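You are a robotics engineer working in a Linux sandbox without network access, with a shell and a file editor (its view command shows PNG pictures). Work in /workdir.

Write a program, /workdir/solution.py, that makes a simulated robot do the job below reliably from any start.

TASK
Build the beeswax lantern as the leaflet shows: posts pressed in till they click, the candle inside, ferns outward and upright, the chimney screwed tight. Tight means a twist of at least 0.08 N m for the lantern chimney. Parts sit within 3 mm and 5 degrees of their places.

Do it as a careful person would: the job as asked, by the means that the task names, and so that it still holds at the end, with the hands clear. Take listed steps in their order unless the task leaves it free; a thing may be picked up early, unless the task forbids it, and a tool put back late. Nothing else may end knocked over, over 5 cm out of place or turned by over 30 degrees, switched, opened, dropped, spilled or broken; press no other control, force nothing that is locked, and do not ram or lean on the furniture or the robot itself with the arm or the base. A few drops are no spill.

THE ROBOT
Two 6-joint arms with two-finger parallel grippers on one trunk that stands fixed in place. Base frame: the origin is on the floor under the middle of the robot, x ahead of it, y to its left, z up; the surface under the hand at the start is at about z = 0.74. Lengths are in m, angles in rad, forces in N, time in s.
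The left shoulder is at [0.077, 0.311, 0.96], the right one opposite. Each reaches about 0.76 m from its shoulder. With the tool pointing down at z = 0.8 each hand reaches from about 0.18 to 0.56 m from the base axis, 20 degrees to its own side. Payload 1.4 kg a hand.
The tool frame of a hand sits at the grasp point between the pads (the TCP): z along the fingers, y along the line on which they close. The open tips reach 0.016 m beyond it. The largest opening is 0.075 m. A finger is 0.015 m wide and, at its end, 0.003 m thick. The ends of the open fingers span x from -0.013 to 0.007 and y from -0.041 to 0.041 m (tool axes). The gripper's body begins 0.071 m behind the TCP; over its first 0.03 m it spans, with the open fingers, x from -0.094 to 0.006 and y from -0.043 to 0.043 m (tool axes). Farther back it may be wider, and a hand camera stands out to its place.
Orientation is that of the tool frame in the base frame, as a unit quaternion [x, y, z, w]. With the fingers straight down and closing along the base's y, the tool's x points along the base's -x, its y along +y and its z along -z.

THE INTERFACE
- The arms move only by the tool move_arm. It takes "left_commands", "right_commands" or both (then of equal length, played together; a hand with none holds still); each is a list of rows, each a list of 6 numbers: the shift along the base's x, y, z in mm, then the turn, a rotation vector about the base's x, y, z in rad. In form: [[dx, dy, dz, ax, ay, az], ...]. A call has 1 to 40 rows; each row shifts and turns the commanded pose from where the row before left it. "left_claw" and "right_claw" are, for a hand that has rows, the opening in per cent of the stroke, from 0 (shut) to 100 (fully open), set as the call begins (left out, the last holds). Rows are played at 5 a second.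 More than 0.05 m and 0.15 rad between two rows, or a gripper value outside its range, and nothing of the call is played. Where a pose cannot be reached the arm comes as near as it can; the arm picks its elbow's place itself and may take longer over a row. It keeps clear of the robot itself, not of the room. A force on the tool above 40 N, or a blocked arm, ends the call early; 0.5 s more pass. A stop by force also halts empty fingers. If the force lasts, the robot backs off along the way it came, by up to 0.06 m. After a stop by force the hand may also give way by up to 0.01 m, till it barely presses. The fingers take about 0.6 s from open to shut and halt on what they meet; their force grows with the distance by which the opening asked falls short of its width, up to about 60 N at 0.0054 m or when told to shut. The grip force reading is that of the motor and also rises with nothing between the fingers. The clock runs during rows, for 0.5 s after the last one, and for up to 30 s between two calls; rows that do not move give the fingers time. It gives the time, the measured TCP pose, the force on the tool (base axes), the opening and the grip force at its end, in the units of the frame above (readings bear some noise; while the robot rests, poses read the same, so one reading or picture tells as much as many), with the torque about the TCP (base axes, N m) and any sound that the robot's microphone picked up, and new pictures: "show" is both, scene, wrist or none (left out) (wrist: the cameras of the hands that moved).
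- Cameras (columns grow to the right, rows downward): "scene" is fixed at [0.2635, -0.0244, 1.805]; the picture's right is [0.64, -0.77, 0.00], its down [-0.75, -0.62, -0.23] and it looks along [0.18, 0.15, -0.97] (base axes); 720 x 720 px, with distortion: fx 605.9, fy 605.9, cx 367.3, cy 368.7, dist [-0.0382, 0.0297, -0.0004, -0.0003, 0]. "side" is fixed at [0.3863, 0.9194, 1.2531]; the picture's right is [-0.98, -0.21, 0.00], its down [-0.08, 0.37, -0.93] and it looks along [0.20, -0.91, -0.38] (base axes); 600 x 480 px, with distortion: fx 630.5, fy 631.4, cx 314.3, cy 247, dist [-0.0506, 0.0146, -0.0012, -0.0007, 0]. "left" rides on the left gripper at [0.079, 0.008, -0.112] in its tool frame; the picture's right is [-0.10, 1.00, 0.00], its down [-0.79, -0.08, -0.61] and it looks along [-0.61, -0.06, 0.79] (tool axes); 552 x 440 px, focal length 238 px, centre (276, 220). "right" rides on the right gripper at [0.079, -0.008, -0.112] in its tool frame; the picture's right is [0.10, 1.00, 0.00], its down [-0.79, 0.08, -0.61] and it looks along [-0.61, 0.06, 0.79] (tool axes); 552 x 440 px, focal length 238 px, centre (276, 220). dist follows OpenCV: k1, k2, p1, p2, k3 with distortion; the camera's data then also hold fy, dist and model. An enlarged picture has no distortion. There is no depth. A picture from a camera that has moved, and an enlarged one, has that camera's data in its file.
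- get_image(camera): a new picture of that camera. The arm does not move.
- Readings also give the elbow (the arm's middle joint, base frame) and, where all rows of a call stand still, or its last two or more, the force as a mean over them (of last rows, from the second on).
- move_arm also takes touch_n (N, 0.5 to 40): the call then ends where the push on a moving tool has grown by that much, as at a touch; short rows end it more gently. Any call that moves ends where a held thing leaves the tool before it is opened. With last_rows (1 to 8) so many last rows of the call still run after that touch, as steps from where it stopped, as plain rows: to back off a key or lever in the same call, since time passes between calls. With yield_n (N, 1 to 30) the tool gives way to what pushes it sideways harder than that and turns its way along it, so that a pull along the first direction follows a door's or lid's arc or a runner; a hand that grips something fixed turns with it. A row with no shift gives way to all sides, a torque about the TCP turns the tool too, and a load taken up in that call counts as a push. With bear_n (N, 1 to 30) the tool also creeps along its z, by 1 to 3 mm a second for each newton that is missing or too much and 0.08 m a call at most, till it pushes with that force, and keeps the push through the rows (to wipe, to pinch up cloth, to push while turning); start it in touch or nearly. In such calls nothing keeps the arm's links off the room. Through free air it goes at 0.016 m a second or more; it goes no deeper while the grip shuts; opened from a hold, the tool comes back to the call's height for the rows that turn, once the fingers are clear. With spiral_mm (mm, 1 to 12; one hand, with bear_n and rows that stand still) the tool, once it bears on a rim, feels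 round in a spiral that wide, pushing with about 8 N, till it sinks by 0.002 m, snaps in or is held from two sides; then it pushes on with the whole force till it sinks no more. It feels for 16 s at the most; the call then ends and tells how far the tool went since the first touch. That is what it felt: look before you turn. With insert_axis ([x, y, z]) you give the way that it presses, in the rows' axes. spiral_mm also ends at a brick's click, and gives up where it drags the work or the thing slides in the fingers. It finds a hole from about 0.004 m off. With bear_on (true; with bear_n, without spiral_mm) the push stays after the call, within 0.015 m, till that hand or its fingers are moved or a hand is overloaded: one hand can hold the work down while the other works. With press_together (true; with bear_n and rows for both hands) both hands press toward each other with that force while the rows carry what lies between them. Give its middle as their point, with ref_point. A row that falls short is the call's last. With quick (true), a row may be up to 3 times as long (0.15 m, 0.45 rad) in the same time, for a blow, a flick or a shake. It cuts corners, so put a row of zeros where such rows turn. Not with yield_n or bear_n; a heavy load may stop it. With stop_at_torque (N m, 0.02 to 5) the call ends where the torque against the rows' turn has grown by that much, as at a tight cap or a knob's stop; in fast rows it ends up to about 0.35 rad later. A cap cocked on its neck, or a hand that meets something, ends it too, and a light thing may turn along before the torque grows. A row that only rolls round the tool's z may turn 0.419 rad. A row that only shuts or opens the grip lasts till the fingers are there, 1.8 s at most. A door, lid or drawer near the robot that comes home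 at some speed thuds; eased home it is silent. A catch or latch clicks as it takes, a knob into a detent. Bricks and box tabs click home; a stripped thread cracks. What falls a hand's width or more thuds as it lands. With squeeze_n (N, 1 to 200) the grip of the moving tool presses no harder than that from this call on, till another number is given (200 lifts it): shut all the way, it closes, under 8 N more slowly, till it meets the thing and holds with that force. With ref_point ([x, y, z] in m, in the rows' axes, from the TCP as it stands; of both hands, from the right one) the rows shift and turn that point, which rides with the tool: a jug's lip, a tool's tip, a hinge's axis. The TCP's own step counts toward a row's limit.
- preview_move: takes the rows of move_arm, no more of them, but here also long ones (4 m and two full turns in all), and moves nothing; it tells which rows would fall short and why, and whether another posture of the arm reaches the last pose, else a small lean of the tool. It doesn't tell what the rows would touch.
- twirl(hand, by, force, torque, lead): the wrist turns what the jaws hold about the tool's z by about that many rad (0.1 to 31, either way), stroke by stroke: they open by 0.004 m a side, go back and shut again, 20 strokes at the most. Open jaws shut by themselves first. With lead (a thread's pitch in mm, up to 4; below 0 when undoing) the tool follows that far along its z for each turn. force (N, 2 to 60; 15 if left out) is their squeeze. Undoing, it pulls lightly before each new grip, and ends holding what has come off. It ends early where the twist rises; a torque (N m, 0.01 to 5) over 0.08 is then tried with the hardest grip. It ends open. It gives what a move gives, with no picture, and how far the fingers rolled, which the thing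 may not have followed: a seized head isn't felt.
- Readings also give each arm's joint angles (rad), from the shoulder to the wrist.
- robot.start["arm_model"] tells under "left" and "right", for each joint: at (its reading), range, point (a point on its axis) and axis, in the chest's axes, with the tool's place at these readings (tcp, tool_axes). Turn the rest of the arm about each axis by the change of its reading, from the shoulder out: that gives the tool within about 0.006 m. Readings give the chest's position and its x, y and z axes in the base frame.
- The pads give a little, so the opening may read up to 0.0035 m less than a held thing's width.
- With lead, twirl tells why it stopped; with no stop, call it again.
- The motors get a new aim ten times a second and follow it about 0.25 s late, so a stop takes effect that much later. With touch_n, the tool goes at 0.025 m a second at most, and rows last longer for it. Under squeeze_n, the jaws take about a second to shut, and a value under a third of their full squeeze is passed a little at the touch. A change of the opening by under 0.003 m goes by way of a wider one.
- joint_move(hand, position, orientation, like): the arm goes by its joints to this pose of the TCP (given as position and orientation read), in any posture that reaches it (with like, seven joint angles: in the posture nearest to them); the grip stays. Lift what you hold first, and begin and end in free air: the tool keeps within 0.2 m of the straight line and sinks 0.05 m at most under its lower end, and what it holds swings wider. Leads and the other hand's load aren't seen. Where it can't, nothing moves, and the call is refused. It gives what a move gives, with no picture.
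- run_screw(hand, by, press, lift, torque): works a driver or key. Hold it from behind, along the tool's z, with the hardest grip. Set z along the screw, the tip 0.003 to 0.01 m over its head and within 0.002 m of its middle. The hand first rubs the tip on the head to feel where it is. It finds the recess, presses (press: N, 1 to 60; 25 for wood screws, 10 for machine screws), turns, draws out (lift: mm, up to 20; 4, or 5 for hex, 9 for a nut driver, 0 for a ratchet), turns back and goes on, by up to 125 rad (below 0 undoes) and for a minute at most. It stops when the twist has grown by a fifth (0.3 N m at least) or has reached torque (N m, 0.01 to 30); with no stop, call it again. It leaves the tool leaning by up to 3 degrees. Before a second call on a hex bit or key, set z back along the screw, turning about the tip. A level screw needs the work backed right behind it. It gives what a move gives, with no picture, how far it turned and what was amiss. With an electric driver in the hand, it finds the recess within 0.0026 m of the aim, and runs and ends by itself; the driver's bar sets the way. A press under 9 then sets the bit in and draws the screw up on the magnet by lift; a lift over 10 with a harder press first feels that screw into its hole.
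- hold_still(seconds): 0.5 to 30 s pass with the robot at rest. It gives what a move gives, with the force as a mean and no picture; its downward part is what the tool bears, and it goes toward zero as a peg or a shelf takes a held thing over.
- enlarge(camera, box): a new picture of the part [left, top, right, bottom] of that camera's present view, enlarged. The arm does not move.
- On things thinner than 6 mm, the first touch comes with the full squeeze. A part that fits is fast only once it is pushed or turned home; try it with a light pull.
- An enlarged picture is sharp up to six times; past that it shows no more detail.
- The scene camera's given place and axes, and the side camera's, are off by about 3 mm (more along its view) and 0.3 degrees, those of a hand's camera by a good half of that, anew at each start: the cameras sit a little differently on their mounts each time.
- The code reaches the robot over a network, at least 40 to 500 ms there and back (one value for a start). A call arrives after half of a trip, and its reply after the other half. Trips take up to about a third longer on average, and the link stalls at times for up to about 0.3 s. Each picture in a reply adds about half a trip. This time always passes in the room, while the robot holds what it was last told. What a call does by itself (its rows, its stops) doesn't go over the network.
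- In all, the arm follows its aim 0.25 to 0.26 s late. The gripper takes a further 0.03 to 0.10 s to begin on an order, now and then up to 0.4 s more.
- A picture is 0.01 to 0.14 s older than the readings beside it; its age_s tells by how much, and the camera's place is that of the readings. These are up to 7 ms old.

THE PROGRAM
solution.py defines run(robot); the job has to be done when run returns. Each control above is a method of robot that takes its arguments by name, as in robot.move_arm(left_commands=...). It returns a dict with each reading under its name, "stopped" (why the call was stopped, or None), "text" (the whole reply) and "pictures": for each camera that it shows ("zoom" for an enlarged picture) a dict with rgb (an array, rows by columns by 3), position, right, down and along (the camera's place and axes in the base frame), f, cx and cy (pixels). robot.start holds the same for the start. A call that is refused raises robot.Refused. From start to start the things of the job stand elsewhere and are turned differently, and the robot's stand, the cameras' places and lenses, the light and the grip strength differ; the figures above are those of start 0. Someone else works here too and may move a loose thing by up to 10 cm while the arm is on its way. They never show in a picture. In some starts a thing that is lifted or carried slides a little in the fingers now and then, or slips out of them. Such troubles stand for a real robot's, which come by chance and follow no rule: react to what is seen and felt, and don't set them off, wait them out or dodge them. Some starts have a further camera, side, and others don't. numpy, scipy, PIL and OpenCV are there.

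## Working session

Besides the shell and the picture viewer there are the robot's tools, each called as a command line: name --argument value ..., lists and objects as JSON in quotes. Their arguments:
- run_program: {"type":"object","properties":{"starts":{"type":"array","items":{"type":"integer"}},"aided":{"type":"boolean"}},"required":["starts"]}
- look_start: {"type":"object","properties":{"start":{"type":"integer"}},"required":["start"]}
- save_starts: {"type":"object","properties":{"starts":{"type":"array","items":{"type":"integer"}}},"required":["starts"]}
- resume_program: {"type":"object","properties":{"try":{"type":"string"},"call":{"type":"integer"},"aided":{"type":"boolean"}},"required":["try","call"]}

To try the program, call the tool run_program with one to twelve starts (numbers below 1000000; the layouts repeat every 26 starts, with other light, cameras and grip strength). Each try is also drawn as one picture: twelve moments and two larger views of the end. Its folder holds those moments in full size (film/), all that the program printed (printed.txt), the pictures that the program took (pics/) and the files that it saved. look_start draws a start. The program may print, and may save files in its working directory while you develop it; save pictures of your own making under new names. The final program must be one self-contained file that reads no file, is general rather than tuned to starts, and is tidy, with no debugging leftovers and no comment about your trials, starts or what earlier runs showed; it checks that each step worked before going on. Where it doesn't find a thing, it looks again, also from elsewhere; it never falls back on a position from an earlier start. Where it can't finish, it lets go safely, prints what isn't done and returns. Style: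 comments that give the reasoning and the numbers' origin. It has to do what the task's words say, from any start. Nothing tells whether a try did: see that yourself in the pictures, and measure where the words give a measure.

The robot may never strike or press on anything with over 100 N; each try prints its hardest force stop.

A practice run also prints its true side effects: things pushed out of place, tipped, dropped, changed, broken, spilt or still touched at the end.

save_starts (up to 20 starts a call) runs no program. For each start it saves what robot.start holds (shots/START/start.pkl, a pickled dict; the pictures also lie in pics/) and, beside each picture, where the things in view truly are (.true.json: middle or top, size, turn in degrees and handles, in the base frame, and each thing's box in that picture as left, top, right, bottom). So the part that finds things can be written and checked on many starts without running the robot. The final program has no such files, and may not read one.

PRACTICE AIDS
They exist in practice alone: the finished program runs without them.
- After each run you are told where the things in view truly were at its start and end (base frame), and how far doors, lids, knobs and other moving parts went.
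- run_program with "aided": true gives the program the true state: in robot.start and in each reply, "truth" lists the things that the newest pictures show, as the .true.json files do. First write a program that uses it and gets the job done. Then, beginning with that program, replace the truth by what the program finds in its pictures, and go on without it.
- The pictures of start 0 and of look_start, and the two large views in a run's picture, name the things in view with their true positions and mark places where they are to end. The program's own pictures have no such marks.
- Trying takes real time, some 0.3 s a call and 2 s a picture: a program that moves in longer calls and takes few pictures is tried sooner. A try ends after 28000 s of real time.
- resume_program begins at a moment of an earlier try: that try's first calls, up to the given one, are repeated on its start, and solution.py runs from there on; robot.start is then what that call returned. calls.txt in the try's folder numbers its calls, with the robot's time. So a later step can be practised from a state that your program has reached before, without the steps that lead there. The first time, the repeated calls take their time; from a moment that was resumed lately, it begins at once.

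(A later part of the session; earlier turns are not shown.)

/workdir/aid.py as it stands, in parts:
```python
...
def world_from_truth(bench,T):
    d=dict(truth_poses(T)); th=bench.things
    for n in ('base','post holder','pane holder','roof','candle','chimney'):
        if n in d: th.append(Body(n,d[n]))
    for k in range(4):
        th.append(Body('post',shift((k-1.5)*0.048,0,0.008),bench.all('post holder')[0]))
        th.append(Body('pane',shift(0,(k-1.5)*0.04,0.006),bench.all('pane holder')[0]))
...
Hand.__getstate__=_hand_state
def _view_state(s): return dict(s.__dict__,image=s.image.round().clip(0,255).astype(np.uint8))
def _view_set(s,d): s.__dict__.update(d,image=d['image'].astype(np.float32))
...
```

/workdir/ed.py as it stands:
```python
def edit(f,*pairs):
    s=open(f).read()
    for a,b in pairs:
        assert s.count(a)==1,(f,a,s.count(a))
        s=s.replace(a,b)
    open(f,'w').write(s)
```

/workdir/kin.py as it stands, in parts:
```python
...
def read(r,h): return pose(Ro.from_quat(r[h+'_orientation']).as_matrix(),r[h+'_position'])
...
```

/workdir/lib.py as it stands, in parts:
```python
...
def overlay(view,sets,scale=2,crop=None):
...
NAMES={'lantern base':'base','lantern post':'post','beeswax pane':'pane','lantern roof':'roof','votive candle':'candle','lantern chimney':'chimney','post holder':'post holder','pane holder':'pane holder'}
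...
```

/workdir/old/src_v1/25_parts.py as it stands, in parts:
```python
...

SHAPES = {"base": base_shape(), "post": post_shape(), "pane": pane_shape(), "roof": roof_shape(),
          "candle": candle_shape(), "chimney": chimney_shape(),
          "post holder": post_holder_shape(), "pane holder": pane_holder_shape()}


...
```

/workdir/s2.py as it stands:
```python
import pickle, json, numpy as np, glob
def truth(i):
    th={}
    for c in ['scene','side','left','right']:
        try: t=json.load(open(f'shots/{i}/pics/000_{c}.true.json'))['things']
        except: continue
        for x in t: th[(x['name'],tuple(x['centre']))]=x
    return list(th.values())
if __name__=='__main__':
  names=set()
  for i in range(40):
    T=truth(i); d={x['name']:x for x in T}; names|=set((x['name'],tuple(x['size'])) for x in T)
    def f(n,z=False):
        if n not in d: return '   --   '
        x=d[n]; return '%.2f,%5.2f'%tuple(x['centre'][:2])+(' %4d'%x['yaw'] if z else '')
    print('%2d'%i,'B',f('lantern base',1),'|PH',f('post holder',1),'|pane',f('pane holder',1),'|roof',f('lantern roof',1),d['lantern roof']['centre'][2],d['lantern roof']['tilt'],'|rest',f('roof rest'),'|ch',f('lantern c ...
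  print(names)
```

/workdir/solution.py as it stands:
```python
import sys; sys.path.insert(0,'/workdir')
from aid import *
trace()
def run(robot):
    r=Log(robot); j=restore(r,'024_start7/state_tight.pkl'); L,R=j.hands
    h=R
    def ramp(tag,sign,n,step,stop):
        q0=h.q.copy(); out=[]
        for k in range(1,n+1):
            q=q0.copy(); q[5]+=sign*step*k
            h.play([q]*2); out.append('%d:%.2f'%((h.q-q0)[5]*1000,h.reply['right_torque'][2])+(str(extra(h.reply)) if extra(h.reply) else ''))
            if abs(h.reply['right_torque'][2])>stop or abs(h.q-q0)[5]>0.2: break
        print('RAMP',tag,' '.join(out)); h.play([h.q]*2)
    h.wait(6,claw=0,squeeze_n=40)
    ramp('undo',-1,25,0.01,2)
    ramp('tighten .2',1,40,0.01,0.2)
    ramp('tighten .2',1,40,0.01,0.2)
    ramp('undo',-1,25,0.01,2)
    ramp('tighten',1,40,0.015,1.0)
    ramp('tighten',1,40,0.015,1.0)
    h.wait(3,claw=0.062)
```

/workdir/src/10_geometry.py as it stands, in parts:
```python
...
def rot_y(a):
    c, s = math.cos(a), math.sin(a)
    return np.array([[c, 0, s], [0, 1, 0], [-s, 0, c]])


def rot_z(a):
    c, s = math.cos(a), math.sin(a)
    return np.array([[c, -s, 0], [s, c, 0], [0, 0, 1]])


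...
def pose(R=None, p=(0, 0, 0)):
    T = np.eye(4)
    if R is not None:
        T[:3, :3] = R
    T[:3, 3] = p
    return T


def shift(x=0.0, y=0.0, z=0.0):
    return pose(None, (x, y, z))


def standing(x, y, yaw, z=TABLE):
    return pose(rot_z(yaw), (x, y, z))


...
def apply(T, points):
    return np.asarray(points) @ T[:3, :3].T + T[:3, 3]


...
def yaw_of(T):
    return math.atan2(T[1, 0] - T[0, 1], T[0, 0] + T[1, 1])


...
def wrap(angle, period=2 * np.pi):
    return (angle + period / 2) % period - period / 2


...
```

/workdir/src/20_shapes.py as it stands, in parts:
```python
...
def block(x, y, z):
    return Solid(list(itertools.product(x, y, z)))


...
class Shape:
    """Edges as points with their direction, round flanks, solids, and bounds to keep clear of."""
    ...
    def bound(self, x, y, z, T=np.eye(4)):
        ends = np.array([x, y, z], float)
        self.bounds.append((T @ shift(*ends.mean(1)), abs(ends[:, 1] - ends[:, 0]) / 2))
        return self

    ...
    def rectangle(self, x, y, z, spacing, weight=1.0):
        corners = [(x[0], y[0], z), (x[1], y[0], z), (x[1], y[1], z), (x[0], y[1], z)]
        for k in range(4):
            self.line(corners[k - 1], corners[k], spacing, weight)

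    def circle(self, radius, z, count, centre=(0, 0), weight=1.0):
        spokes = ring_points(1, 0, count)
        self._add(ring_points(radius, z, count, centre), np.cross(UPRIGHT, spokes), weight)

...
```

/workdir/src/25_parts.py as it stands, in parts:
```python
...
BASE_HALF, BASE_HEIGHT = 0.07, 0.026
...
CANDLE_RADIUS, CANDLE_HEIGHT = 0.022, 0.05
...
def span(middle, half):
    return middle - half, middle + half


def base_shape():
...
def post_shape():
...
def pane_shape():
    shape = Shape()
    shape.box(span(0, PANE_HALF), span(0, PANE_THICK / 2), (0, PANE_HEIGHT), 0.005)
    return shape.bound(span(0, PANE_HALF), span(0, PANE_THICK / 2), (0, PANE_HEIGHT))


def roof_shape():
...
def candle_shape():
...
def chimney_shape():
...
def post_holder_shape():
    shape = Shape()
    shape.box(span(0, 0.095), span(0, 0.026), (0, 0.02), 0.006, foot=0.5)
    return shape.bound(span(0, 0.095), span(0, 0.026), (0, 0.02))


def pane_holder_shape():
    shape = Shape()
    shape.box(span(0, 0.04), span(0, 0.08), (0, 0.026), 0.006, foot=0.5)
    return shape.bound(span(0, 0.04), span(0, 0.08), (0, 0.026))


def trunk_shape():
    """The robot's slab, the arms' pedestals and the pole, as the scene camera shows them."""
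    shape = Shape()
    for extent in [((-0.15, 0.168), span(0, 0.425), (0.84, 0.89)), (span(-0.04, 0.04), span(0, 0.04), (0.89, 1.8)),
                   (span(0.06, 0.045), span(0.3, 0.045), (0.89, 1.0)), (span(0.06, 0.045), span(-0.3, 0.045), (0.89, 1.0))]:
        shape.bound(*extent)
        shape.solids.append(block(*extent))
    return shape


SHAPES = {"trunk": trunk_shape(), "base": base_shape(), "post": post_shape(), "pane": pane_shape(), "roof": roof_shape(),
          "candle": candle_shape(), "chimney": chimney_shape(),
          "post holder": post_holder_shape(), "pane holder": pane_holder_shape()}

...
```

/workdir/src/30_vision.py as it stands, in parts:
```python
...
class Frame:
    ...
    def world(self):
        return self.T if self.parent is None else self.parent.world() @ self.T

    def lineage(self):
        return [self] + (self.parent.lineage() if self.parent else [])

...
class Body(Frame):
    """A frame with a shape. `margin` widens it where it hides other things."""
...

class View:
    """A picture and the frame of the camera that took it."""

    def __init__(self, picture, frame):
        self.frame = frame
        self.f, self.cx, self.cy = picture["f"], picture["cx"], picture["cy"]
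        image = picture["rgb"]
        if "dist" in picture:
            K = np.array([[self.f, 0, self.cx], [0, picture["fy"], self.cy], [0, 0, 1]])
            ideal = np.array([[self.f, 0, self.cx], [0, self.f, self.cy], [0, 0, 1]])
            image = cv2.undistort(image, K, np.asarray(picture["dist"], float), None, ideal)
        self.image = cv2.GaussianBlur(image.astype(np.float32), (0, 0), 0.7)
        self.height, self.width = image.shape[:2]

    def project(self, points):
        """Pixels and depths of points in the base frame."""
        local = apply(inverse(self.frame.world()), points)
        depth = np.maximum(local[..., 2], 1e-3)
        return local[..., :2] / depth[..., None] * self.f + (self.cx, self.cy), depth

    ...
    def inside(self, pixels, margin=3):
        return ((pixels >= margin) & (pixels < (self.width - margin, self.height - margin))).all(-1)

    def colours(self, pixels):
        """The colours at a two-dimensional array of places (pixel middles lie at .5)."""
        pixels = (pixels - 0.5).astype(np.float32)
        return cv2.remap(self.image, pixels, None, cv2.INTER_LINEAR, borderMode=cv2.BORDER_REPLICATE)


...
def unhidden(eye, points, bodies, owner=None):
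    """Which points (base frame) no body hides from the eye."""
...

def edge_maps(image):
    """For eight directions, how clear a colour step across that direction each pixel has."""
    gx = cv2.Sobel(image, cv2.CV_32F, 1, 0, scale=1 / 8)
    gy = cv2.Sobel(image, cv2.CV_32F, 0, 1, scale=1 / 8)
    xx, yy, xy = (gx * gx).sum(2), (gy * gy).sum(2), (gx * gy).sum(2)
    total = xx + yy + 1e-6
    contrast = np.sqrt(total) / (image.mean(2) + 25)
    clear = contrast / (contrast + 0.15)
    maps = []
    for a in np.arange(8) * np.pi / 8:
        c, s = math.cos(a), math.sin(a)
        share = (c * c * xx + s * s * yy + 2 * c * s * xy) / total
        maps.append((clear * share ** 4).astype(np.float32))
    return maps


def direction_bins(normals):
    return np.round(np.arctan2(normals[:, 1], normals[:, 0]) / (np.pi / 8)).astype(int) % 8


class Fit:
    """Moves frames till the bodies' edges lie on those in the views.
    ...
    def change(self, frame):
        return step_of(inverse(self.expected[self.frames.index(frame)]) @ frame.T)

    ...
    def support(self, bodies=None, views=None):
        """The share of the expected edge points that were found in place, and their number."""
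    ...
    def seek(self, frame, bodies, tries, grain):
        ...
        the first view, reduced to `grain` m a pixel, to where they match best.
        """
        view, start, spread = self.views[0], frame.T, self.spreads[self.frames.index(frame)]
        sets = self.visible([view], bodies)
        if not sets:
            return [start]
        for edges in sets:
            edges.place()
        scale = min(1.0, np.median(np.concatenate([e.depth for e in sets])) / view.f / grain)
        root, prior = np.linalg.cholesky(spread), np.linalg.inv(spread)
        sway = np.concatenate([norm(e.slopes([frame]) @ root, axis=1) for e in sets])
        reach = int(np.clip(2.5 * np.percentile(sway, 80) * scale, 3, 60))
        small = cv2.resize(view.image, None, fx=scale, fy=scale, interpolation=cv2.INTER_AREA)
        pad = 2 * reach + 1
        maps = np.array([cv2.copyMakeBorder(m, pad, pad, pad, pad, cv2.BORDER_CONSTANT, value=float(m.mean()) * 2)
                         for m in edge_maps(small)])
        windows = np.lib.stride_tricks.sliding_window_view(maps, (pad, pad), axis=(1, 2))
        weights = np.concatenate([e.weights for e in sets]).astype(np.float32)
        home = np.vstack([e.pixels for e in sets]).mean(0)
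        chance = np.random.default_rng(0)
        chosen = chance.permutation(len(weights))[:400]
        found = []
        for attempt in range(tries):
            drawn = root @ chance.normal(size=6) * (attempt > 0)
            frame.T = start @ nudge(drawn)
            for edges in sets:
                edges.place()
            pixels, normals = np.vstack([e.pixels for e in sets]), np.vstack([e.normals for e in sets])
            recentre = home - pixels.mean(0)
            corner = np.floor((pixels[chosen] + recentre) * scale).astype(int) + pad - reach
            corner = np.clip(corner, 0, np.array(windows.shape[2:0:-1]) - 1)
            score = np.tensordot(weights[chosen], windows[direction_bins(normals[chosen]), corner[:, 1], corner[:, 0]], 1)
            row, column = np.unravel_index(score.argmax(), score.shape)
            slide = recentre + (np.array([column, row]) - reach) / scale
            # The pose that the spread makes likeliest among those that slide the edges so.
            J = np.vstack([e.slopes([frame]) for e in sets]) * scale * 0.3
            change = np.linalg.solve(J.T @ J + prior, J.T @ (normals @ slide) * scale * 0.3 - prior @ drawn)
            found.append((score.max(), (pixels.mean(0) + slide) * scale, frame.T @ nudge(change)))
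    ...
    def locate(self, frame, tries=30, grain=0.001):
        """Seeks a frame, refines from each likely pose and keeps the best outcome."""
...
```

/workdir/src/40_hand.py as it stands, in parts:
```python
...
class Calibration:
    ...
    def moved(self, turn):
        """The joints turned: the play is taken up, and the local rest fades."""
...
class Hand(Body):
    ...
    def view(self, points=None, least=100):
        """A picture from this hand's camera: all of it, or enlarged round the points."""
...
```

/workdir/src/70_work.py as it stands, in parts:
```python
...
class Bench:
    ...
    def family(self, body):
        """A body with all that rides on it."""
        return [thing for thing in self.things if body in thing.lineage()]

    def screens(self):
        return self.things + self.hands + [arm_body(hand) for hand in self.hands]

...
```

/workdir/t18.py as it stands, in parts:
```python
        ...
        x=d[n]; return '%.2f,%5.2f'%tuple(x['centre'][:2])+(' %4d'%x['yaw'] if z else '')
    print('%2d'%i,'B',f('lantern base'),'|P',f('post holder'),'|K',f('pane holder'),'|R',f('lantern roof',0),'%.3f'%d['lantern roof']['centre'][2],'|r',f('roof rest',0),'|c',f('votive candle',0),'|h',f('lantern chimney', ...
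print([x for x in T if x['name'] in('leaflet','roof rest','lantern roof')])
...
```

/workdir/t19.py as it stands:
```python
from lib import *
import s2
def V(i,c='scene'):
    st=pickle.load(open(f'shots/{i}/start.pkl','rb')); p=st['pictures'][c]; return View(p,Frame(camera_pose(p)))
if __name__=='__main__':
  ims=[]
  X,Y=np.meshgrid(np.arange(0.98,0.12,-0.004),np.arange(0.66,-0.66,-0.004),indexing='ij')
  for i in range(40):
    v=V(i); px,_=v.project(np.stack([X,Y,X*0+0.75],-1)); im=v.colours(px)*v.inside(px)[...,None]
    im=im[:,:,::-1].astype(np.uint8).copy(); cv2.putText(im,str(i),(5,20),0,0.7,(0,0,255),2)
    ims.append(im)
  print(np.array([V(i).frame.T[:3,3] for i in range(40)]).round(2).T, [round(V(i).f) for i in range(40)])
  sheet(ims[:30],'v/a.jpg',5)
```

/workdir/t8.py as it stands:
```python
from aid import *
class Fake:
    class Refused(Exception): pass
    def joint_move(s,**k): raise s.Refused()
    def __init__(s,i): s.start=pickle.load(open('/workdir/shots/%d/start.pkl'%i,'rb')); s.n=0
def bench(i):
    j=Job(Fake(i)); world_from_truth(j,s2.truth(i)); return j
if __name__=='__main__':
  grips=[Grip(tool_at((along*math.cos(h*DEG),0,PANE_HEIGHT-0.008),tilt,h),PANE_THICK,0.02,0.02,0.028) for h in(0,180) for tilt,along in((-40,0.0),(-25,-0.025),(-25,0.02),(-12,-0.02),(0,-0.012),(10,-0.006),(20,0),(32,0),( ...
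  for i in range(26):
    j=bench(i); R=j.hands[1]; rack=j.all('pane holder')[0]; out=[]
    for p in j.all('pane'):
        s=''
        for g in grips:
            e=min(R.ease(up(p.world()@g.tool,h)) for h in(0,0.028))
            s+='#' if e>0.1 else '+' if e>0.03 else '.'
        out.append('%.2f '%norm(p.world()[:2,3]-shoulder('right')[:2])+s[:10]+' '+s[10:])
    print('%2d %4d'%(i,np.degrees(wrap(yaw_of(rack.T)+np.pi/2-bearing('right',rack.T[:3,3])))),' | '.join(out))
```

View /workdir/v/a.jpg

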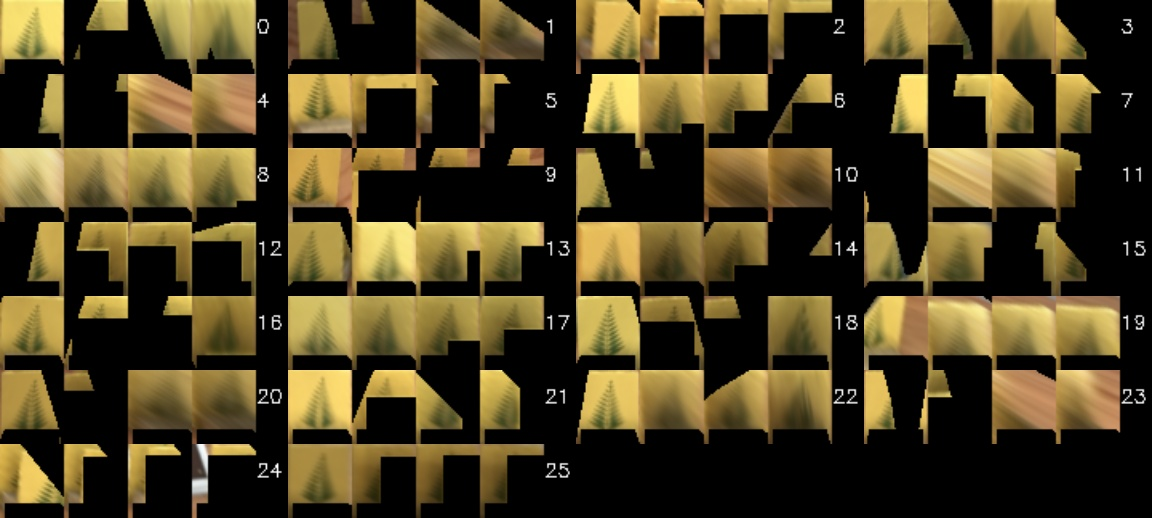

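```bash
cd /workdir
python - <<'E'
import sys; sys.path.insert(0,'/workdir')
from ed import edit
edit('src/25_parts.py',('''def trunk_shape():''','''def rest_shape():
    shape = Shape()
    for x in (-0.035, 0.035):
        shape.box(span(x, 0.006), span(0, 0.05), (0, 0.012), 0.006, foot=0)
    shape.box(span(0, 0.029), span(0, 0.006), (0, 0.012), 0.006, foot=0)
    return shape.bound(span(0, 0.041), span(0, 0.05), (0, 0.012))


def leaflet_shape():
    """An A3 board that leans back by 27 degrees from its lower edge, with 0.01 m to spare."""
    shape, lean = Shape(), pose(rot_y(27 * DEG))
    extent = (-0.01, 0.04), span(0, 0.225), (0, 0.307)
    shape.solids.append(block((0, 0.002), span(0, 0.21), (0, 0.297)).moved(lean))
    return shape.bound(*extent, lean).bound((0.05, 0.2), span(0, 0.22), (0, 0.1))


def trunk_shape():'''),
('''SHAPES = {"trunk": trunk_shape(), "base": base_shape(), "post": post_shape(), "pane": pane_shape(), "roof": roof_shape(),
          "candle": candle_shape(), "chimney": chimney_shape(),
          "post holder": post_holder_shape(), "pane holder": pane_holder_shape()}''','''SHAPES = {"base": base_shape(), "post": post_shape(), "pane": pane_shape(), "roof": roof_shape(),
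          "candle": candle_shape(), "chimney": chimney_shape(), "post holder": post_holder_shape(),
          "pane holder": pane_holder_shape(), "roof rest": rest_shape(), "leaflet": leaflet_shape(),
          "trunk": trunk_shape()}'''))
edit('src/30_vision.py',('''        self.height, self.width = image.shape[:2]
''','''        self.height, self.width = image.shape[:2]
        self.maps = {}
'''),
('''    def colours(self, pixels):''','''    def edge_maps(self, scale):
        """For eight directions, how clear a colour step across each one the reduced picture has."""
        if scale not in self.maps:
            image = cv2.resize(self.image, None, fx=scale, fy=scale, interpolation=cv2.INTER_AREA)
            gx = cv2.Sobel(image, cv2.CV_32F, 1, 0, scale=1 / 8)
            gy = cv2.Sobel(image, cv2.CV_32F, 0, 1, scale=1 / 8)
            xx, yy, xy = (gx * gx).sum(2), (gy * gy).sum(2), (gx * gy).sum(2)
            total = xx + yy + 1e-6
            contrast = np.sqrt(total) / (image.mean(2) + 25)
            shares = [(math.cos(a) ** 2 * xx + math.sin(a) ** 2 * yy + math.sin(2 * a) * xy) / total
                      for a in np.arange(8) * np.pi / 8]
            maps = np.float32([contrast / (contrast + 0.15) * share ** 4 for share in shares])
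            self.maps = {scale: np.pad(maps, ((0, 0), (BORDER, BORDER), (BORDER, BORDER)), constant_values=maps.mean() * 2)}
        return self.maps[scale]

    def colours(self, pixels):'''),
('''class View:
''','''BORDER = 121     # px round a picture's edge maps, so that a search may slide past them


class View:
'''),
('''        scale = min(1.0, np.median(np.concatenate([e.depth for e in sets])) / view.f / grain)
''','''        scale = min(1.0, math.ceil(np.median(np.concatenate([e.depth for e in sets])) / view.f / grain * 20) / 20)
'''),
('''        reach = int(np.clip(2.5 * np.percentile(sway, 80) * scale, 3, 60))
        small = cv2.resize(view.image, None, fx=scale, fy=scale, interpolation=cv2.INTER_AREA)
        pad = 2 * reach + 1
        maps = np.array([cv2.copyMakeBorder(m, pad, pad, pad, pad, cv2.BORDER_CONSTANT, value=float(m.mean()) * 2)
                         for m in edge_maps(small)])
        windows = np.lib.stride_tricks.sliding_window_view(maps, (pad, pad), axis=(1, 2))
''','''        reach = int(np.clip(2.5 * np.percentile(sway, 80) * scale, 3, BORDER // 2))
        windows = np.lib.stride_tricks.sliding_window_view(view.edge_maps(scale), (2 * reach + 1,) * 2, axis=(1, 2))
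'''),
('.astype(int) + pad - reach','.astype(int) + BORDER - reach'))
s=open('src/30_vision.py').read(); a=s.index('def edge_maps(image):'); b=s.index('def direction_bins'); open('src/30_vision.py','w').write(s[:a]+s[b:])
edit('aid.py',("def _view_state(s): return dict(s.__dict__,","def _view_state(s): return dict(s.__dict__,maps={},"))
E
cat > src/35_survey.py <<'E'
# ---------------------------------------------------------------------------
# Finding things on the table
# ---------------------------------------------------------------------------
# A colour's tint is its log red/green, log blue/green and log green, less those
# of the table top; that takes out the light's strength and the camera's cast.
WOOD, SLATE, WALNUT = (0, 0, 0), (-0.41, 0.43, -0.53), (-0.08, 0.19, -0.67)
PINE, WAX, BRASS = (-0.19, 0.10, 0.07), (-0.13, -0.28, 0.14), (-0.08, -0.47, 0)
PINK, PAPER = (0.06, 0.45, 0.02), (-0.31, 0.35, 0.55)
TINT_SPREAD = (0.07, 0.09, 0.45)

# What gives a thing away: a tint, and the height and radius of the patch that has it.
CUES = {"base": (SLATE, BASE_HEIGHT, 0.07), "roof": (WALNUT, 0.012, 0.065), "candle": (PINK, CANDLE_HEIGHT, 0.018),
        "chimney": (BRASS, 0.035, 0.024), "pane holder": (WAX, 0.07, 0.07), "post holder": (PINE, 0.02, 0.075),
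        "roof rest": (PINE, 0.012, 0.05)}
SYMMETRY = {"base": 4, "roof": 4, "candle": 36, "chimney": 36, "pane holder": 2, "post holder": 2, "roof rest": 2}


def tints(colours):
    red, green, blue = np.moveaxis(np.log(colours + 8), -1, 0)
    return np.stack([red - green, blue - green, green], -1)


class Chart:
    """A view redrawn from straight above, on a grid over the table."""
    GRID = 0.004
    PLACES = np.stack(np.meshgrid(np.arange(0.16, 1.04, GRID), np.arange(-0.66, 0.66, GRID), indexing="ij"), -1)

    def __init__(self, view):
        self.view = view
        level, shown = self.level(0)
        # The table top fills most of the space ahead of the robot.
        ahead = shown & (abs(self.PLACES - (0.5, 0)) < (0.2, 0.5)).all(-1)
        self.table = np.median(level[ahead], 0) if ahead.any() else np.zeros(3)

    def level(self, height):
        pixels, depth = self.view.project(np.dstack([self.PLACES, np.full(self.PLACES.shape[:2], TABLE + height)]))
        return tints(self.view.colours(np.clip(pixels, -9, 9999))), self.view.inside(pixels) & (depth > 0.02)

    def likeness(self, tint, height):
        level, shown = self.level(height)
        return np.float32(np.exp(-0.5 * (((level - self.table - tint) / TINT_SPREAD) ** 2).sum(-1)) * shown)

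    def offsets(self, reach):
        steps = np.arange(-round(reach / self.GRID), round(reach / self.GRID) + 1) * self.GRID
        return np.stack(np.meshgrid(steps, steps, indexing="ij"), -1)

    @staticmethod
    def mean_over(values, region):
        return cv2.filter2D(values, -1, np.float32(region / region.sum()), borderType=cv2.BORDER_CONSTANT)

    def spots(self, tint, height, radius, taken):
        """The likeliest places of a round patch, leaving out what the bodies in `taken` cover."""
        likeness = self.likeness(tint, height)
        cells = np.nonzero(likeness > 0.05)
        points = np.c_[self.PLACES[cells], np.full(len(cells[0]), TABLE + height)]
        likeness[cells] *= unhidden(self.view.frame.world()[:3, 3], points - (0, 0, 0.002), taken)
        distance = norm(self.offsets(radius * 1.6), axis=-1)
        score = self.mean_over(likeness, distance < radius) - self.mean_over(likeness, abs(distance / radius - 1.4) < 0.2)
        found = []
        while len(found) < 3 and score.max() > max([0.04] + [0.3 * s for s, _ in found]):
            found.append((score.max(), self.PLACES[np.unravel_index(score.argmax(), score.shape)]))
            score[norm(self.PLACES - found[-1][1], axis=-1) < radius] = 0
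        return [place for _, place in found]

    def leaflet(self):
        """The pose of the leaflet's lower edge: paper behind it, table top before it and at its ends."""
        paper, wood = self.likeness(PAPER, 0), self.likeness(WOOD, 0)
        best = (0.7, None)
        for yaw in np.arange(-45, 46, 2.5) * DEG:
            back, along = np.moveaxis(self.offsets(0.25) @ rot_z(yaw)[:2, :2], -1, 0)
            sheet, ends = abs(along) < 0.21, abs(abs(along) - 0.225) < 0.015
            score = (self.mean_over(paper - wood, sheet & (abs(back - 0.025) < 0.025))
                     + self.mean_over(wood - paper, sheet & (abs(back + 0.012) < 0.012))
                     + self.mean_over(wood - paper, ends & (abs(back - 0.015) < 0.015)) / 2)
            if score.max() > best[0]:
                best = (score.max(), standing(*self.PLACES[np.unravel_index(score.argmax(), score.shape)], yaw))
        return best[1]

    def front_edge(self):
        """The least x from which the table top is seen to go on."""
        middle = abs(self.PLACES[0, :, 1]) < 0.4
        wooden = (self.likeness(WOOD, 0)[:, middle] > 0.4).mean(1) > 0.35
        return self.PLACES[np.convolve(wooden, np.ones(4), "valid").argmax(), 0, 0]

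    def find(self, thing, family, others):
        """Puts a thing, with what rides on it, where the view shows it best; returns how well it does."""
        before, best = thing.T, (0.0, thing.T)
        period = 2 * np.pi / (SYMMETRY[thing.kind] if len(family) in (1, 5) else 1)
        for member in family:
            if member.kind in CUES:
                tint, height, radius = CUES[member.kind]
                height += member.world()[2, 3] - TABLE
                for place, turn in itertools.product(self.spots(tint, height, radius, others), np.arange(0, period - 0.01, 10 * DEG)):
                    # Of turns that look alike, the one nearest to the last known is taken.
                    thing.T = standing(*place, yaw_of(before) + wrap(turn, period), before[2, 3])
                    spread = (radius / 5, radius / 5, 0.0002, 0.002, 0.002, 0.06)
                    share, count = Fit([self.view], family, others, {thing: spread}).locate(thing, 1, 0.002).support()
                    best = max(best, (share * min(1, count / 40), thing.T), key=lambda option: option[0])
        thing.T = best[1]
        return best[0]
E
cat > t22.py <<'E'
from t19 import *
from t8 import bench,Fake
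import sys
def fresh():
    th=[Body(n,standing(0,0,-np.pi/2,TABLE+(0.006 if n=='roof' else 0))) for n in('base','roof','pane holder','post holder','candle','chimney','roof rest')]
    for k in range(4):
        th.append(Body('post',shift((k-1.5)*0.048,0,0.008),th[3])); th.append(Body('pane',shift(0,(k-1.5)*0.04,0.006),th[2]))
    return th
ims=[]
for i in map(int,sys.argv[1:]):
    t0=time.time(); v=V(i); j=Job(Fake(i)); d={x['name']:x for x in s2.truth(i%26)+s2.truth(i)}; c=Chart(v); th=fresh()
    known=j.screens(); L=c.leaflet(); out='%2d e%.2f '%(i,c.front_edge())
    if L is None: out+='NO LEAF '
    else: known.append(Body('leaflet',L))
    im=v.image[:,:,::-1].astype(np.uint8).copy()
    for t in th[:7]:
        fam=[b for b in th if t in b.lineage()]; s=c.find(t,fam,known)
        n={v_:k for k,v_ in NAMES.items()}.get(t.kind,t.kind)
        if n in d:
            e=norm(t.T[:2,3]-d[n]['centre'][:2])*1000; a=abs(wrap(yaw_of(t.T)-d[n]['yaw']*DEG,2*np.pi/SYMMETRY[t.kind]))/DEG
            out+='|%s %.2f %s%.0f %.0f'%(t.kind[:2],s,'**' if e>12 or(a>5 and SYMMETRY[t.kind]<9) else '',e,a if SYMMETRY[t.kind]<9 else 0)
        else: out+='|%s %.2f ?'%(t.kind[:2],s)
        if s>0.4: known+=fam
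    print(out,'%.0fs'%(time.time()-t0),flush=True)
    if L is not None:
        s=Shape(); s.rectangle((0,0.297),(-.21,.21),0,0.005)
        for p in v.project(apply(L@pose(rot_y(-63*DEG)),s.points))[0]: cv2.circle(im,tuple(p.astype(int)),2,(0,0,255),-1)
    ims.append(im)
sheet(ims[:12],'v/b%s.jpg'%sys.argv[1],4,w=360)
E
(python t22.py $(seq 0 12) > v/o1.txt 2>&1 &  python t22.py $(seq 13 25) > v/o2.txt 2>&1; wait); cat v/o1.txt v/o2.txt
```

```text
 0 e0.18 |ba 0.77 2 0|ro 0.86 3 0|pa 0.86 3 0|po 0.69 1 1|ca 0.80 2 0|ch 0.71 3 0|ro 0.81 2 0 41s
 1 e0.19 |ba 0.92 8 0|ro 0.76 5 0|pa 0.55 11 4|po 0.67 7 0|ca 0.79 8 0|ch 0.68 7 0|ro 0.87 5 0 36s
 2 e0.16 |ba 0.92 **12 0|ro 0.81 **14 0|pa 0.80 **16 0|po 0.51 **17 1|ca 0.98 12 0|ch 0.69 11 0|ro 0.30 **317 89 30s
 3 e0.18 |ba 0.81 9 0|ro 0.29 **273 13|pa 0.78 **44 0|po 0.65 10 0|ca 0.79 6 0|ch 0.65 11 0|ro 0.37 **434 79 40s
 4 e0.16 |ba 0.90 9 0|ro 0.80 7 1|pa 0.83 10 0|po 0.46 9 3|ca 0.76 10 0|ch 0.69 8 0|ro 0.96 7 0 37s
 5 e0.18 |ba 0.93 6 1|ro 0.73 6 2|pa 0.82 7 0|po 0.77 5 0|ca 0.78 7 0|ch 0.57 3 0|ro 0.29 **798 84 36s
 6 e0.19 |ba 0.86 10 0|ro 0.82 8 0|pa 0.80 **12 1|po 0.70 9 1|ca 0.81 **12 0|ch 0.74 12 0|ro 0.87 ? 36s
 7 e0.18 |ba 0.96 8 0|ro 0.77 10 0|pa 0.79 8 0|po 0.12 **829 65|ca 0.72 8 0|ch 0.58 8 0|ro 0.42 **184 27 33s
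 8 e0.18 |ba 0.41 6 1|ro 0.55 8 3|pa 0.86 8 0|po 0.76 7 0|ca 0.78 7 0|ch 0.82 8 0|ro 0.88 ? 35s
 9 e0.16 |ba 0.91 6 0|ro 0.63 5 2|pa 0.76 6 0|po 0.74 7 0|ca 0.70 6 0|ch 0.00 **422 0|ro 0.79 5 0 34s
10 e0.16 |ba 0.94 6 0|ro 0.75 6 0|pa 0.80 7 1|po 0.49 7 0|ca 0.69 6 0|ch 0.48 7 0|ro 0.34 **952 16 36s
11 e0.23 |ba 0.96 4 0|ro 0.93 6 0|pa 0.88 4 0|po 0.74 3 0|ca 0.62 3 0|ch 0.88 4 0|ro 0.95 5 0 36s
12 e0.18 |ba 0.95 5 0|ro 0.67 4 2|pa 0.78 7 0|po 0.57 7 3|ca 0.78 6 0|ch 0.70 6 0|ro 0.79 6 1 37s
13 e0.23 |ba 0.81 4 0|ro 0.42 5 3|pa 0.82 3 1|po 0.43 **8 6|ca 0.83 3 0|ch 0.46 6 0|ro 0.29 ? 35s
14 e0.16 |ba 0.90 5 0|ro 0.68 6 1|pa 0.90 4 0|po 0.67 7 0|ca 0.83 5 0|ch 0.47 7 0|ro 0.77 9 1 32s
15 e0.16 |ba 0.87 7 0|ro 0.68 3 0|pa 0.53 9 1|po 0.73 4 1|ca 0.83 10 0|ch 0.72 7 0|ro 0.80 8 0 33s
16 e0.19 |ba 0.93 7 1|ro 0.56 10 0|pa 0.71 5 0|po 0.76 8 0|ca 0.60 6 0|ch 0.66 9 0|ro 0.94 ? 29s
17 e0.16 |ba 0.95 2 0|ro 0.74 3 1|pa 0.75 2 1|po 0.48 6 2|ca 0.79 1 0|ch 0.79 3 0|ro 0.19 **399 13 33s
18 e0.18 |ba 0.91 4 1|ro 0.69 6 0|pa 0.81 4 0|po 0.67 6 1|ca 0.83 5 0|ch 0.73 6 0|ro 0.84 8 0 39s
19 e0.18 |ba 0.87 5 0|ro 0.82 4 0|pa 0.81 4 1|po 0.88 6 1|ca 1.00 4 0|ch 0.58 4 0|ro 0.95 4 0 32s
20 e0.28 |ba 0.88 8 0|ro 0.62 8 1|pa 0.76 8 0|po 0.30 **303 9|ca 0.80 9 0|ch 0.67 8 0|ro 0.46 ? 35s
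21 e0.23 |ba 0.94 6 0|ro 0.87 5 0|pa 0.87 6 0|po 0.15 **224 16|ca 1.00 6 0|ch 0.51 6 0|ro 0.36 **443 35 29s
22 e0.23 |ba 0.91 1 0|ro 0.82 2 0|pa 0.67 1 0|po 0.80 2 0|ca 0.83 1 0|ch 0.70 2 0|ro 0.88 ? 34s
23 e0.16 |ba 0.95 7 0|ro 0.80 7 0|pa 0.85 7 1|po 0.51 **44 2|ca 0.90 7 0|ch 0.65 6 0|ro 0.95 7 1 32s
24 e0.19 |ba 0.93 7 0|ro 0.64 7 0|pa 0.47 9 4|po 0.65 7 0|ca 0.79 7 0|ch 0.73 7 0|ro 0.90 6 0 36s
25 e0.18 |ba 0.62 1 0|ro 0.80 3 0|pa 0.70 4 0|po 0.55 4 0|ca 0.80 6 0|ch 0.66 4 0|ro 0.86 3 0 44s
```

```bash
cd /workdir; cat > t23.py <<'E'
from t19 import *
from t8 import bench
ims=[]
for i,kind in ((3,'pane holder'),(7,'post holder'),(20,'post holder'),(13,'post holder')):
    v=V(i); j=bench(i); t=j.all(kind)[0]
    f=Fit([v],j.family(t),j.screens(),{t:(0.006,0.006,0.0002,0.002,0.002,0.02)}).locate(t,10,0.002)
    print(i,f.support(),f.support([t]),f.change(t)); c=v.project(t.T[:3,3])[0]
    ims.append(overlay(v,f,2.5,(max(0,c[0]-80),max(0,c[1]-80),c[0]+80,c[1]+80)))
for i in (20,22,13,2):
    c=Chart(V(i)); ims.append(cv2.resize((c.likeness(WOOD,0)[::-1,::-1,None].repeat(3,2)*255).astype(np.uint8),None,fx=1.2,fy=1.2))
sheet(ims,'v/a.jpg',4)
E
python t23.py
```

```text
3 (np.float64(0.864658473972053), np.float64(470.5)) (np.float64(0.3789139230486373), np.float64(35.5)) [ 0.0072 -0.0038 -0.     -0.0004 -0.0015  0.0078]
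7 (np.float64(0.6990992586466264), np.float64(521.0)) (np.float64(0.787118195423058), np.float64(84.0)) [-0.0026 -0.0083  0.     -0.0002  0.0004 -0.0066]
20 (np.float64(0.72899002038314), np.float64(591.5)) (np.float64(0.6985836048383971), np.float64(92.5)) [ 0.0047  0.0063 -0.      0.0007 -0.0014  0.0156]
13 (np.float64(0.7431318804710773), np.float64(585.5)) (np.float64(0.9342696440051979), np.float64(106.5)) [ 0.0047 -0.0024 -0.     -0.0004  0.0001 -0.0023]
```

View /workdir/v/a.jpg

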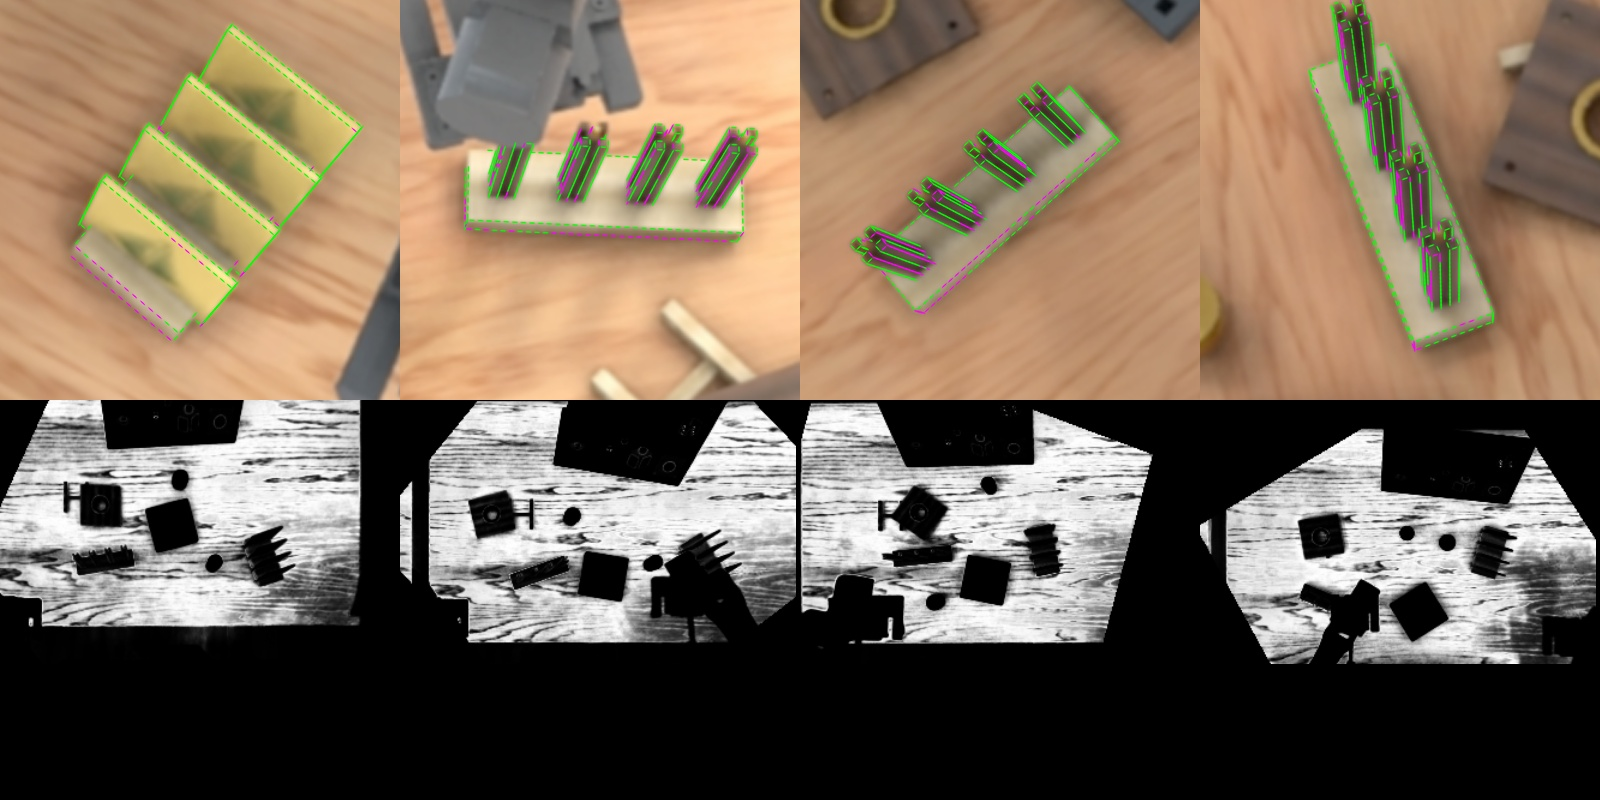

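View /workdir/v/b0.jpg

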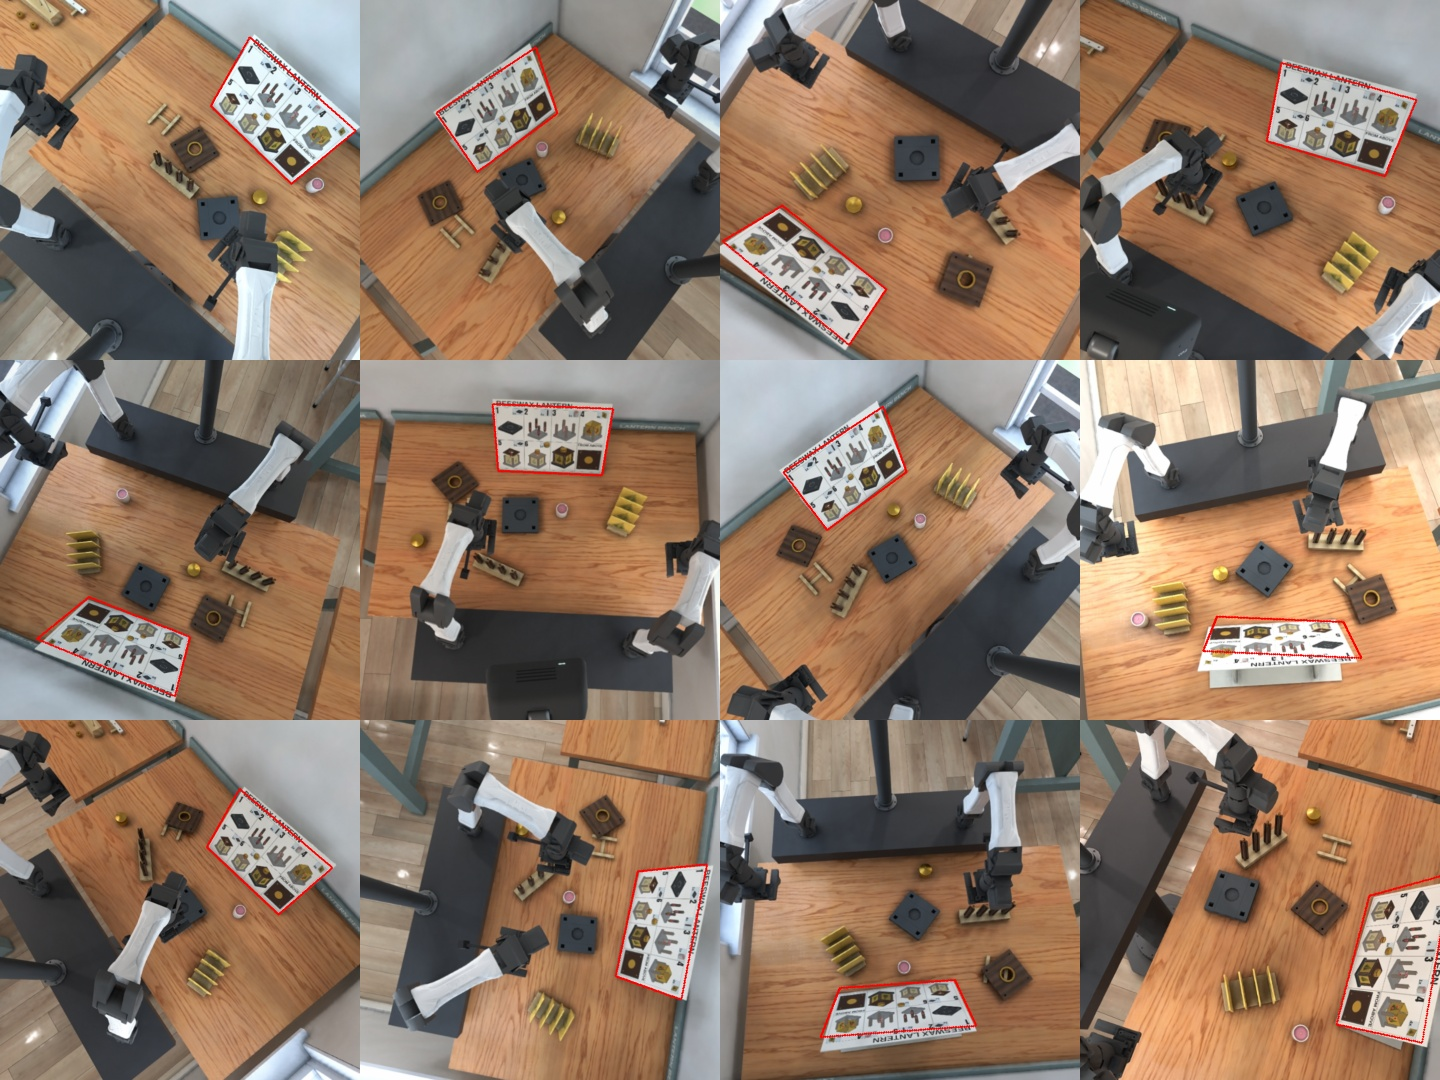

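```bash
cd /workdir; python - <<'E'
import sys; sys.path.insert(0,'/workdir')
from ed import edit
edit('src/25_parts.py',('''An A3 board that leans back by 27 degrees from its lower edge, with 0.01 m to spare.''','''A board that leans back by 36 degrees from its lower edge; its bounds have 0.01 m to spare.'''),
('rot_y(27 * DEG)','rot_y(36 * DEG)'),('(0, 0.307)','(0, 0.34)'),('(0, 0.297)','(0, 0.33)'))
edit('src/35_survey.py',('''# What gives a thing away: a tint, and the height and radius of the patch that has it.''','''# What gives a thing away: a tint (None: any but the table's), and the height and radius of its patch.'''),
('"post holder": (PINE, 0.02, 0.075)','"post holder": (None, 0.03, 0.08)'),
('''SYMMETRY = {''','''PITCH = {"post holder": (0.048, 0, 0), "pane holder": (0, 0.04, 0)}     # from slot to slot
SYMMETRY = {'''),
('''        likeness = self.likeness(tint, height)
        cells''','''        likeness = self.likeness(tint, height) if tint else np.float32(self.likeness(WOOD, height) < 0.03)
        cells'''),
('while len(found) < 3 and score.max() > max([0.04] + [0.3 * s for s, _ in found])','while len(found) < 4 and score.max() > max([0.04] + [0.4 * s for s, _ in found])'))
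s=open('src/35_survey.py').read(); a=s.index('    def find(')
s=s[:a]+'''    def match(self, thing, family, others, T, spread, tries):
        """How well the view shows a thing near a pose, and at which."""
        thing.T = T
        share, count = Fit([self.view], family, others, {thing: spread}).locate(thing, tries, 0.002).support()
        return share * min(1, count / 40), thing.T

    def find(self, thing, family, others):
        """Puts a thing, with what rides on it, where the view shows it best; returns how well it does."""
        before, options = thing.T, [(0.0, thing.T)]
        period = 2 * np.pi / (SYMMETRY[thing.kind] if len(family) in (1, 5) else 1)
        for member in family:
            if member.kind in CUES:
                tint, height, radius = CUES[member.kind]
                spread = (radius / 5, radius / 5, 0.0002, 0.002, 0.002, 0.06)
                for place in self.spots(tint, height + member.world()[2, 3] - TABLE, radius, others):
                    # Of turns that look alike, the one nearest to the last known is taken.
                    for turn in wrap(np.arange(0, period - 0.01, 10 * DEG), period):
                        T = standing(*place, yaw_of(before) + turn, before[2, 3])
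                        options.append(self.match(thing, family, others, T, spread, 1))
                    if max(score for score, _ in options) > 0.7:
                        break
        score, thing.T = max(options, key=lambda option: option[0])
        if score:
            # A holder matches nearly as well one slot farther on.
            slots = {tuple(np.multiply(PITCH.get(thing.kind, (0, 0, 0)), k)) for k in (-1, 0, 1)}
            poses = [thing.T @ shift(*slot) for slot in slots]
            options = [self.match(thing, family, others, T, surveyed(thing), 12) for T in poses]
            score, thing.T = max(options, key=lambda option: option[0])
        return score
'''
s=s.replace('''def tints(colours):''','''def surveyed(thing):
    """The spread of a pose found from afar. The roof may lie tilted on its rest."""
    return (0.004, 0.004, 0.005, 0.06, 0.06, 0.04) if thing.kind == "roof" else (0.004, 0.004, 0.0002, 0.002, 0.002, 0.04)


def tints(colours):''')
open('src/35_survey.py','w').write(s)
edit('t22.py',("('base','roof','pane holder','post holder','candle','chimney','roof rest')]","('base','roof','candle','pane holder','chimney','post holder','roof rest')]"),("0.008),th[3])","0.008),th[5])"),("0.006),th[2])","0.006),th[3])"),("'**' if e>12","'**' if e>20"),("    print(out,","    if '**' in out or 'NO' in out: print(out,"),("-63*DEG","-54*DEG"),("(0,0.297)","(0,0.33)"))
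E
(python t22.py $(seq 0 29) > v/o1.txt 2>&1 &  python t22.py $(seq 30 59) > v/o2.txt 2>&1; wait) > /dev/null 2>&1 &
grep -h -A3 "move_base" old/*.py runs/013_start7/solution.py 2>/dev/null | head -20; ls runs/013_start7 | head -5; ls old
```

```text
    j.move_base(R,g,standing(0.30,-0.04,yaw_of(base.T)+wrap(60*DEG-yaw_of(base.T),np.pi/2)))
    for k in range(4): j.mount_post()
    checkpoint(j,'posts')
    j.place_candle()
calls.txt
film
film.png
fit001.jpg
fit001.pkl
e22.py
e24.py
src_v1
```

```bash
cd /workdir; ls runs/013_start7 | grep -v "^fit" ; grep -rhs -B3 "move_base(R" --include=*.py . | head -12 | cut -c1-250; grep -E "^ *#" runs/013_start7/out.txt | head -16 | sed 's/^ *//; s/  */ /g' | cut -c1-120
```

```text
calls.txt
film
film.png
log.pkl
out.txt
pics
printed.txt
solution.py
state_posts.pkl
    r=Log(robot); j=Job(r); L,R=j.hands
    world_from_truth(j,truth_now()); base=j.all('base')[0]
    g=Grip(tool_at((0,0,BASE_HEIGHT+0.010),12,heading=35-yaw_of(base.T)/DEG),0.038,0.02,0.012,0)
    j.move_base(R,g,standing(0.30,-0.04,60*DEG))
--
    r=Log(robot); j=Job(r); L,R=j.hands
    world_from_truth(j,truth_now()); base=j.all('base')[0]
    g=Grip(tool_at((0,0,BASE_HEIGHT+0.010),12,heading=35-yaw_of(base.T)/DEG),0.038,0.02,0.012,0)
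    j.move_base(R,g,standing(0.30,-0.04,yaw_of(base.T)+wrap(60*DEG-yaw_of(base.T),np.pi/2)))
#1 l [ 169.4 519.1 1021.9] lag [ 2 6 -8 10 3 2] F [1. 1.4 0.5] w 0.0751 0.0 
#2 r claw 0.020 [399.3 -53.9 821. ] lag [ -3 -11 11 1 -2 -6] F [-5. -3. 0.3] w 0.0202 0.2 
#5 r [406.2 -50.6 787.8] lag [ 4 -9 1 12 5 -3] F [-2.1 -0.7 0.2] w 0.0202 0.1 
#8 r [406.7 -48.2 777.1] lag [ 0 -10 -12 11 5 6] F [0.3 0.7 1.8] w 0.0202 0.3 
#12 r [405.8 -49. 775.9] lag [ -1 -19 -7 16 -2 5] F [-1.5 -2. 4.2] w 0.0202 0.1 
#13 r claw 0.050 [402.2 -50.7 777.1] lag [ -4 -21 -9 37 -4 20] F [-0.7 0.4 0.3] w 0.037 0.0 
#14 r [305.6 -36.5 777.6] lag [ -35 -18 -36 -137 94 -3] F [8.7 0.5 1.7] w 0.0372 0.0 
#15 r [296.2 -44.1 776.8] lag [ -14 -28 -50 -205 39 0] F [7.6 5.5 2.7] w 0.0372 0.1 
#16 r [299.3 -41.1 778. ] lag [ -1 -2 -2 -13 3 1] F [-0.1 0.1 0.4] w 0.0372 0.0 
#17 r claw 0.020 [298. -42.2 777.9] lag [-1 -2 -2 -6 0 1] F [-0.7 -1.1 0. ] w 0.0206 0.0 
#18 r [297.2 -43.1 827. ] lag [ 2 15 3 2 -3 0] F [-0.9 0. -1.1] w 0.0206 0.1 
#21 r [ 168.9 -519.4 1020.3] lag [ 2 5 11 -6 0 2] F [-0.3 0. -0.5] w 0.0206 0.0 
#22 l claw 0.032 [339.6 145.8 932.2] lag [-1 -8 -1 4 -2 -7] F [-1.2 -0.2 1. ] w 0.0326 0.1 
#25 l [348.1 144.6 899.3] lag [ -2 -12 -3 6 -10 -6] F [ 1. -0.4 0.6] w 0.0326 0.1 
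#30 l [348. 143.2 856.1] lag [ -3 -16 -1 5 -3 2] F [0.3 0.4 0.9] w 0.0326 0.1 
#31 l claw 0.000 [347.8 142.7 855.5] lag [ -1 -14 -1 4 -2 2] F [0.3 1.1 2.5] w 0.0172 58.9 
```

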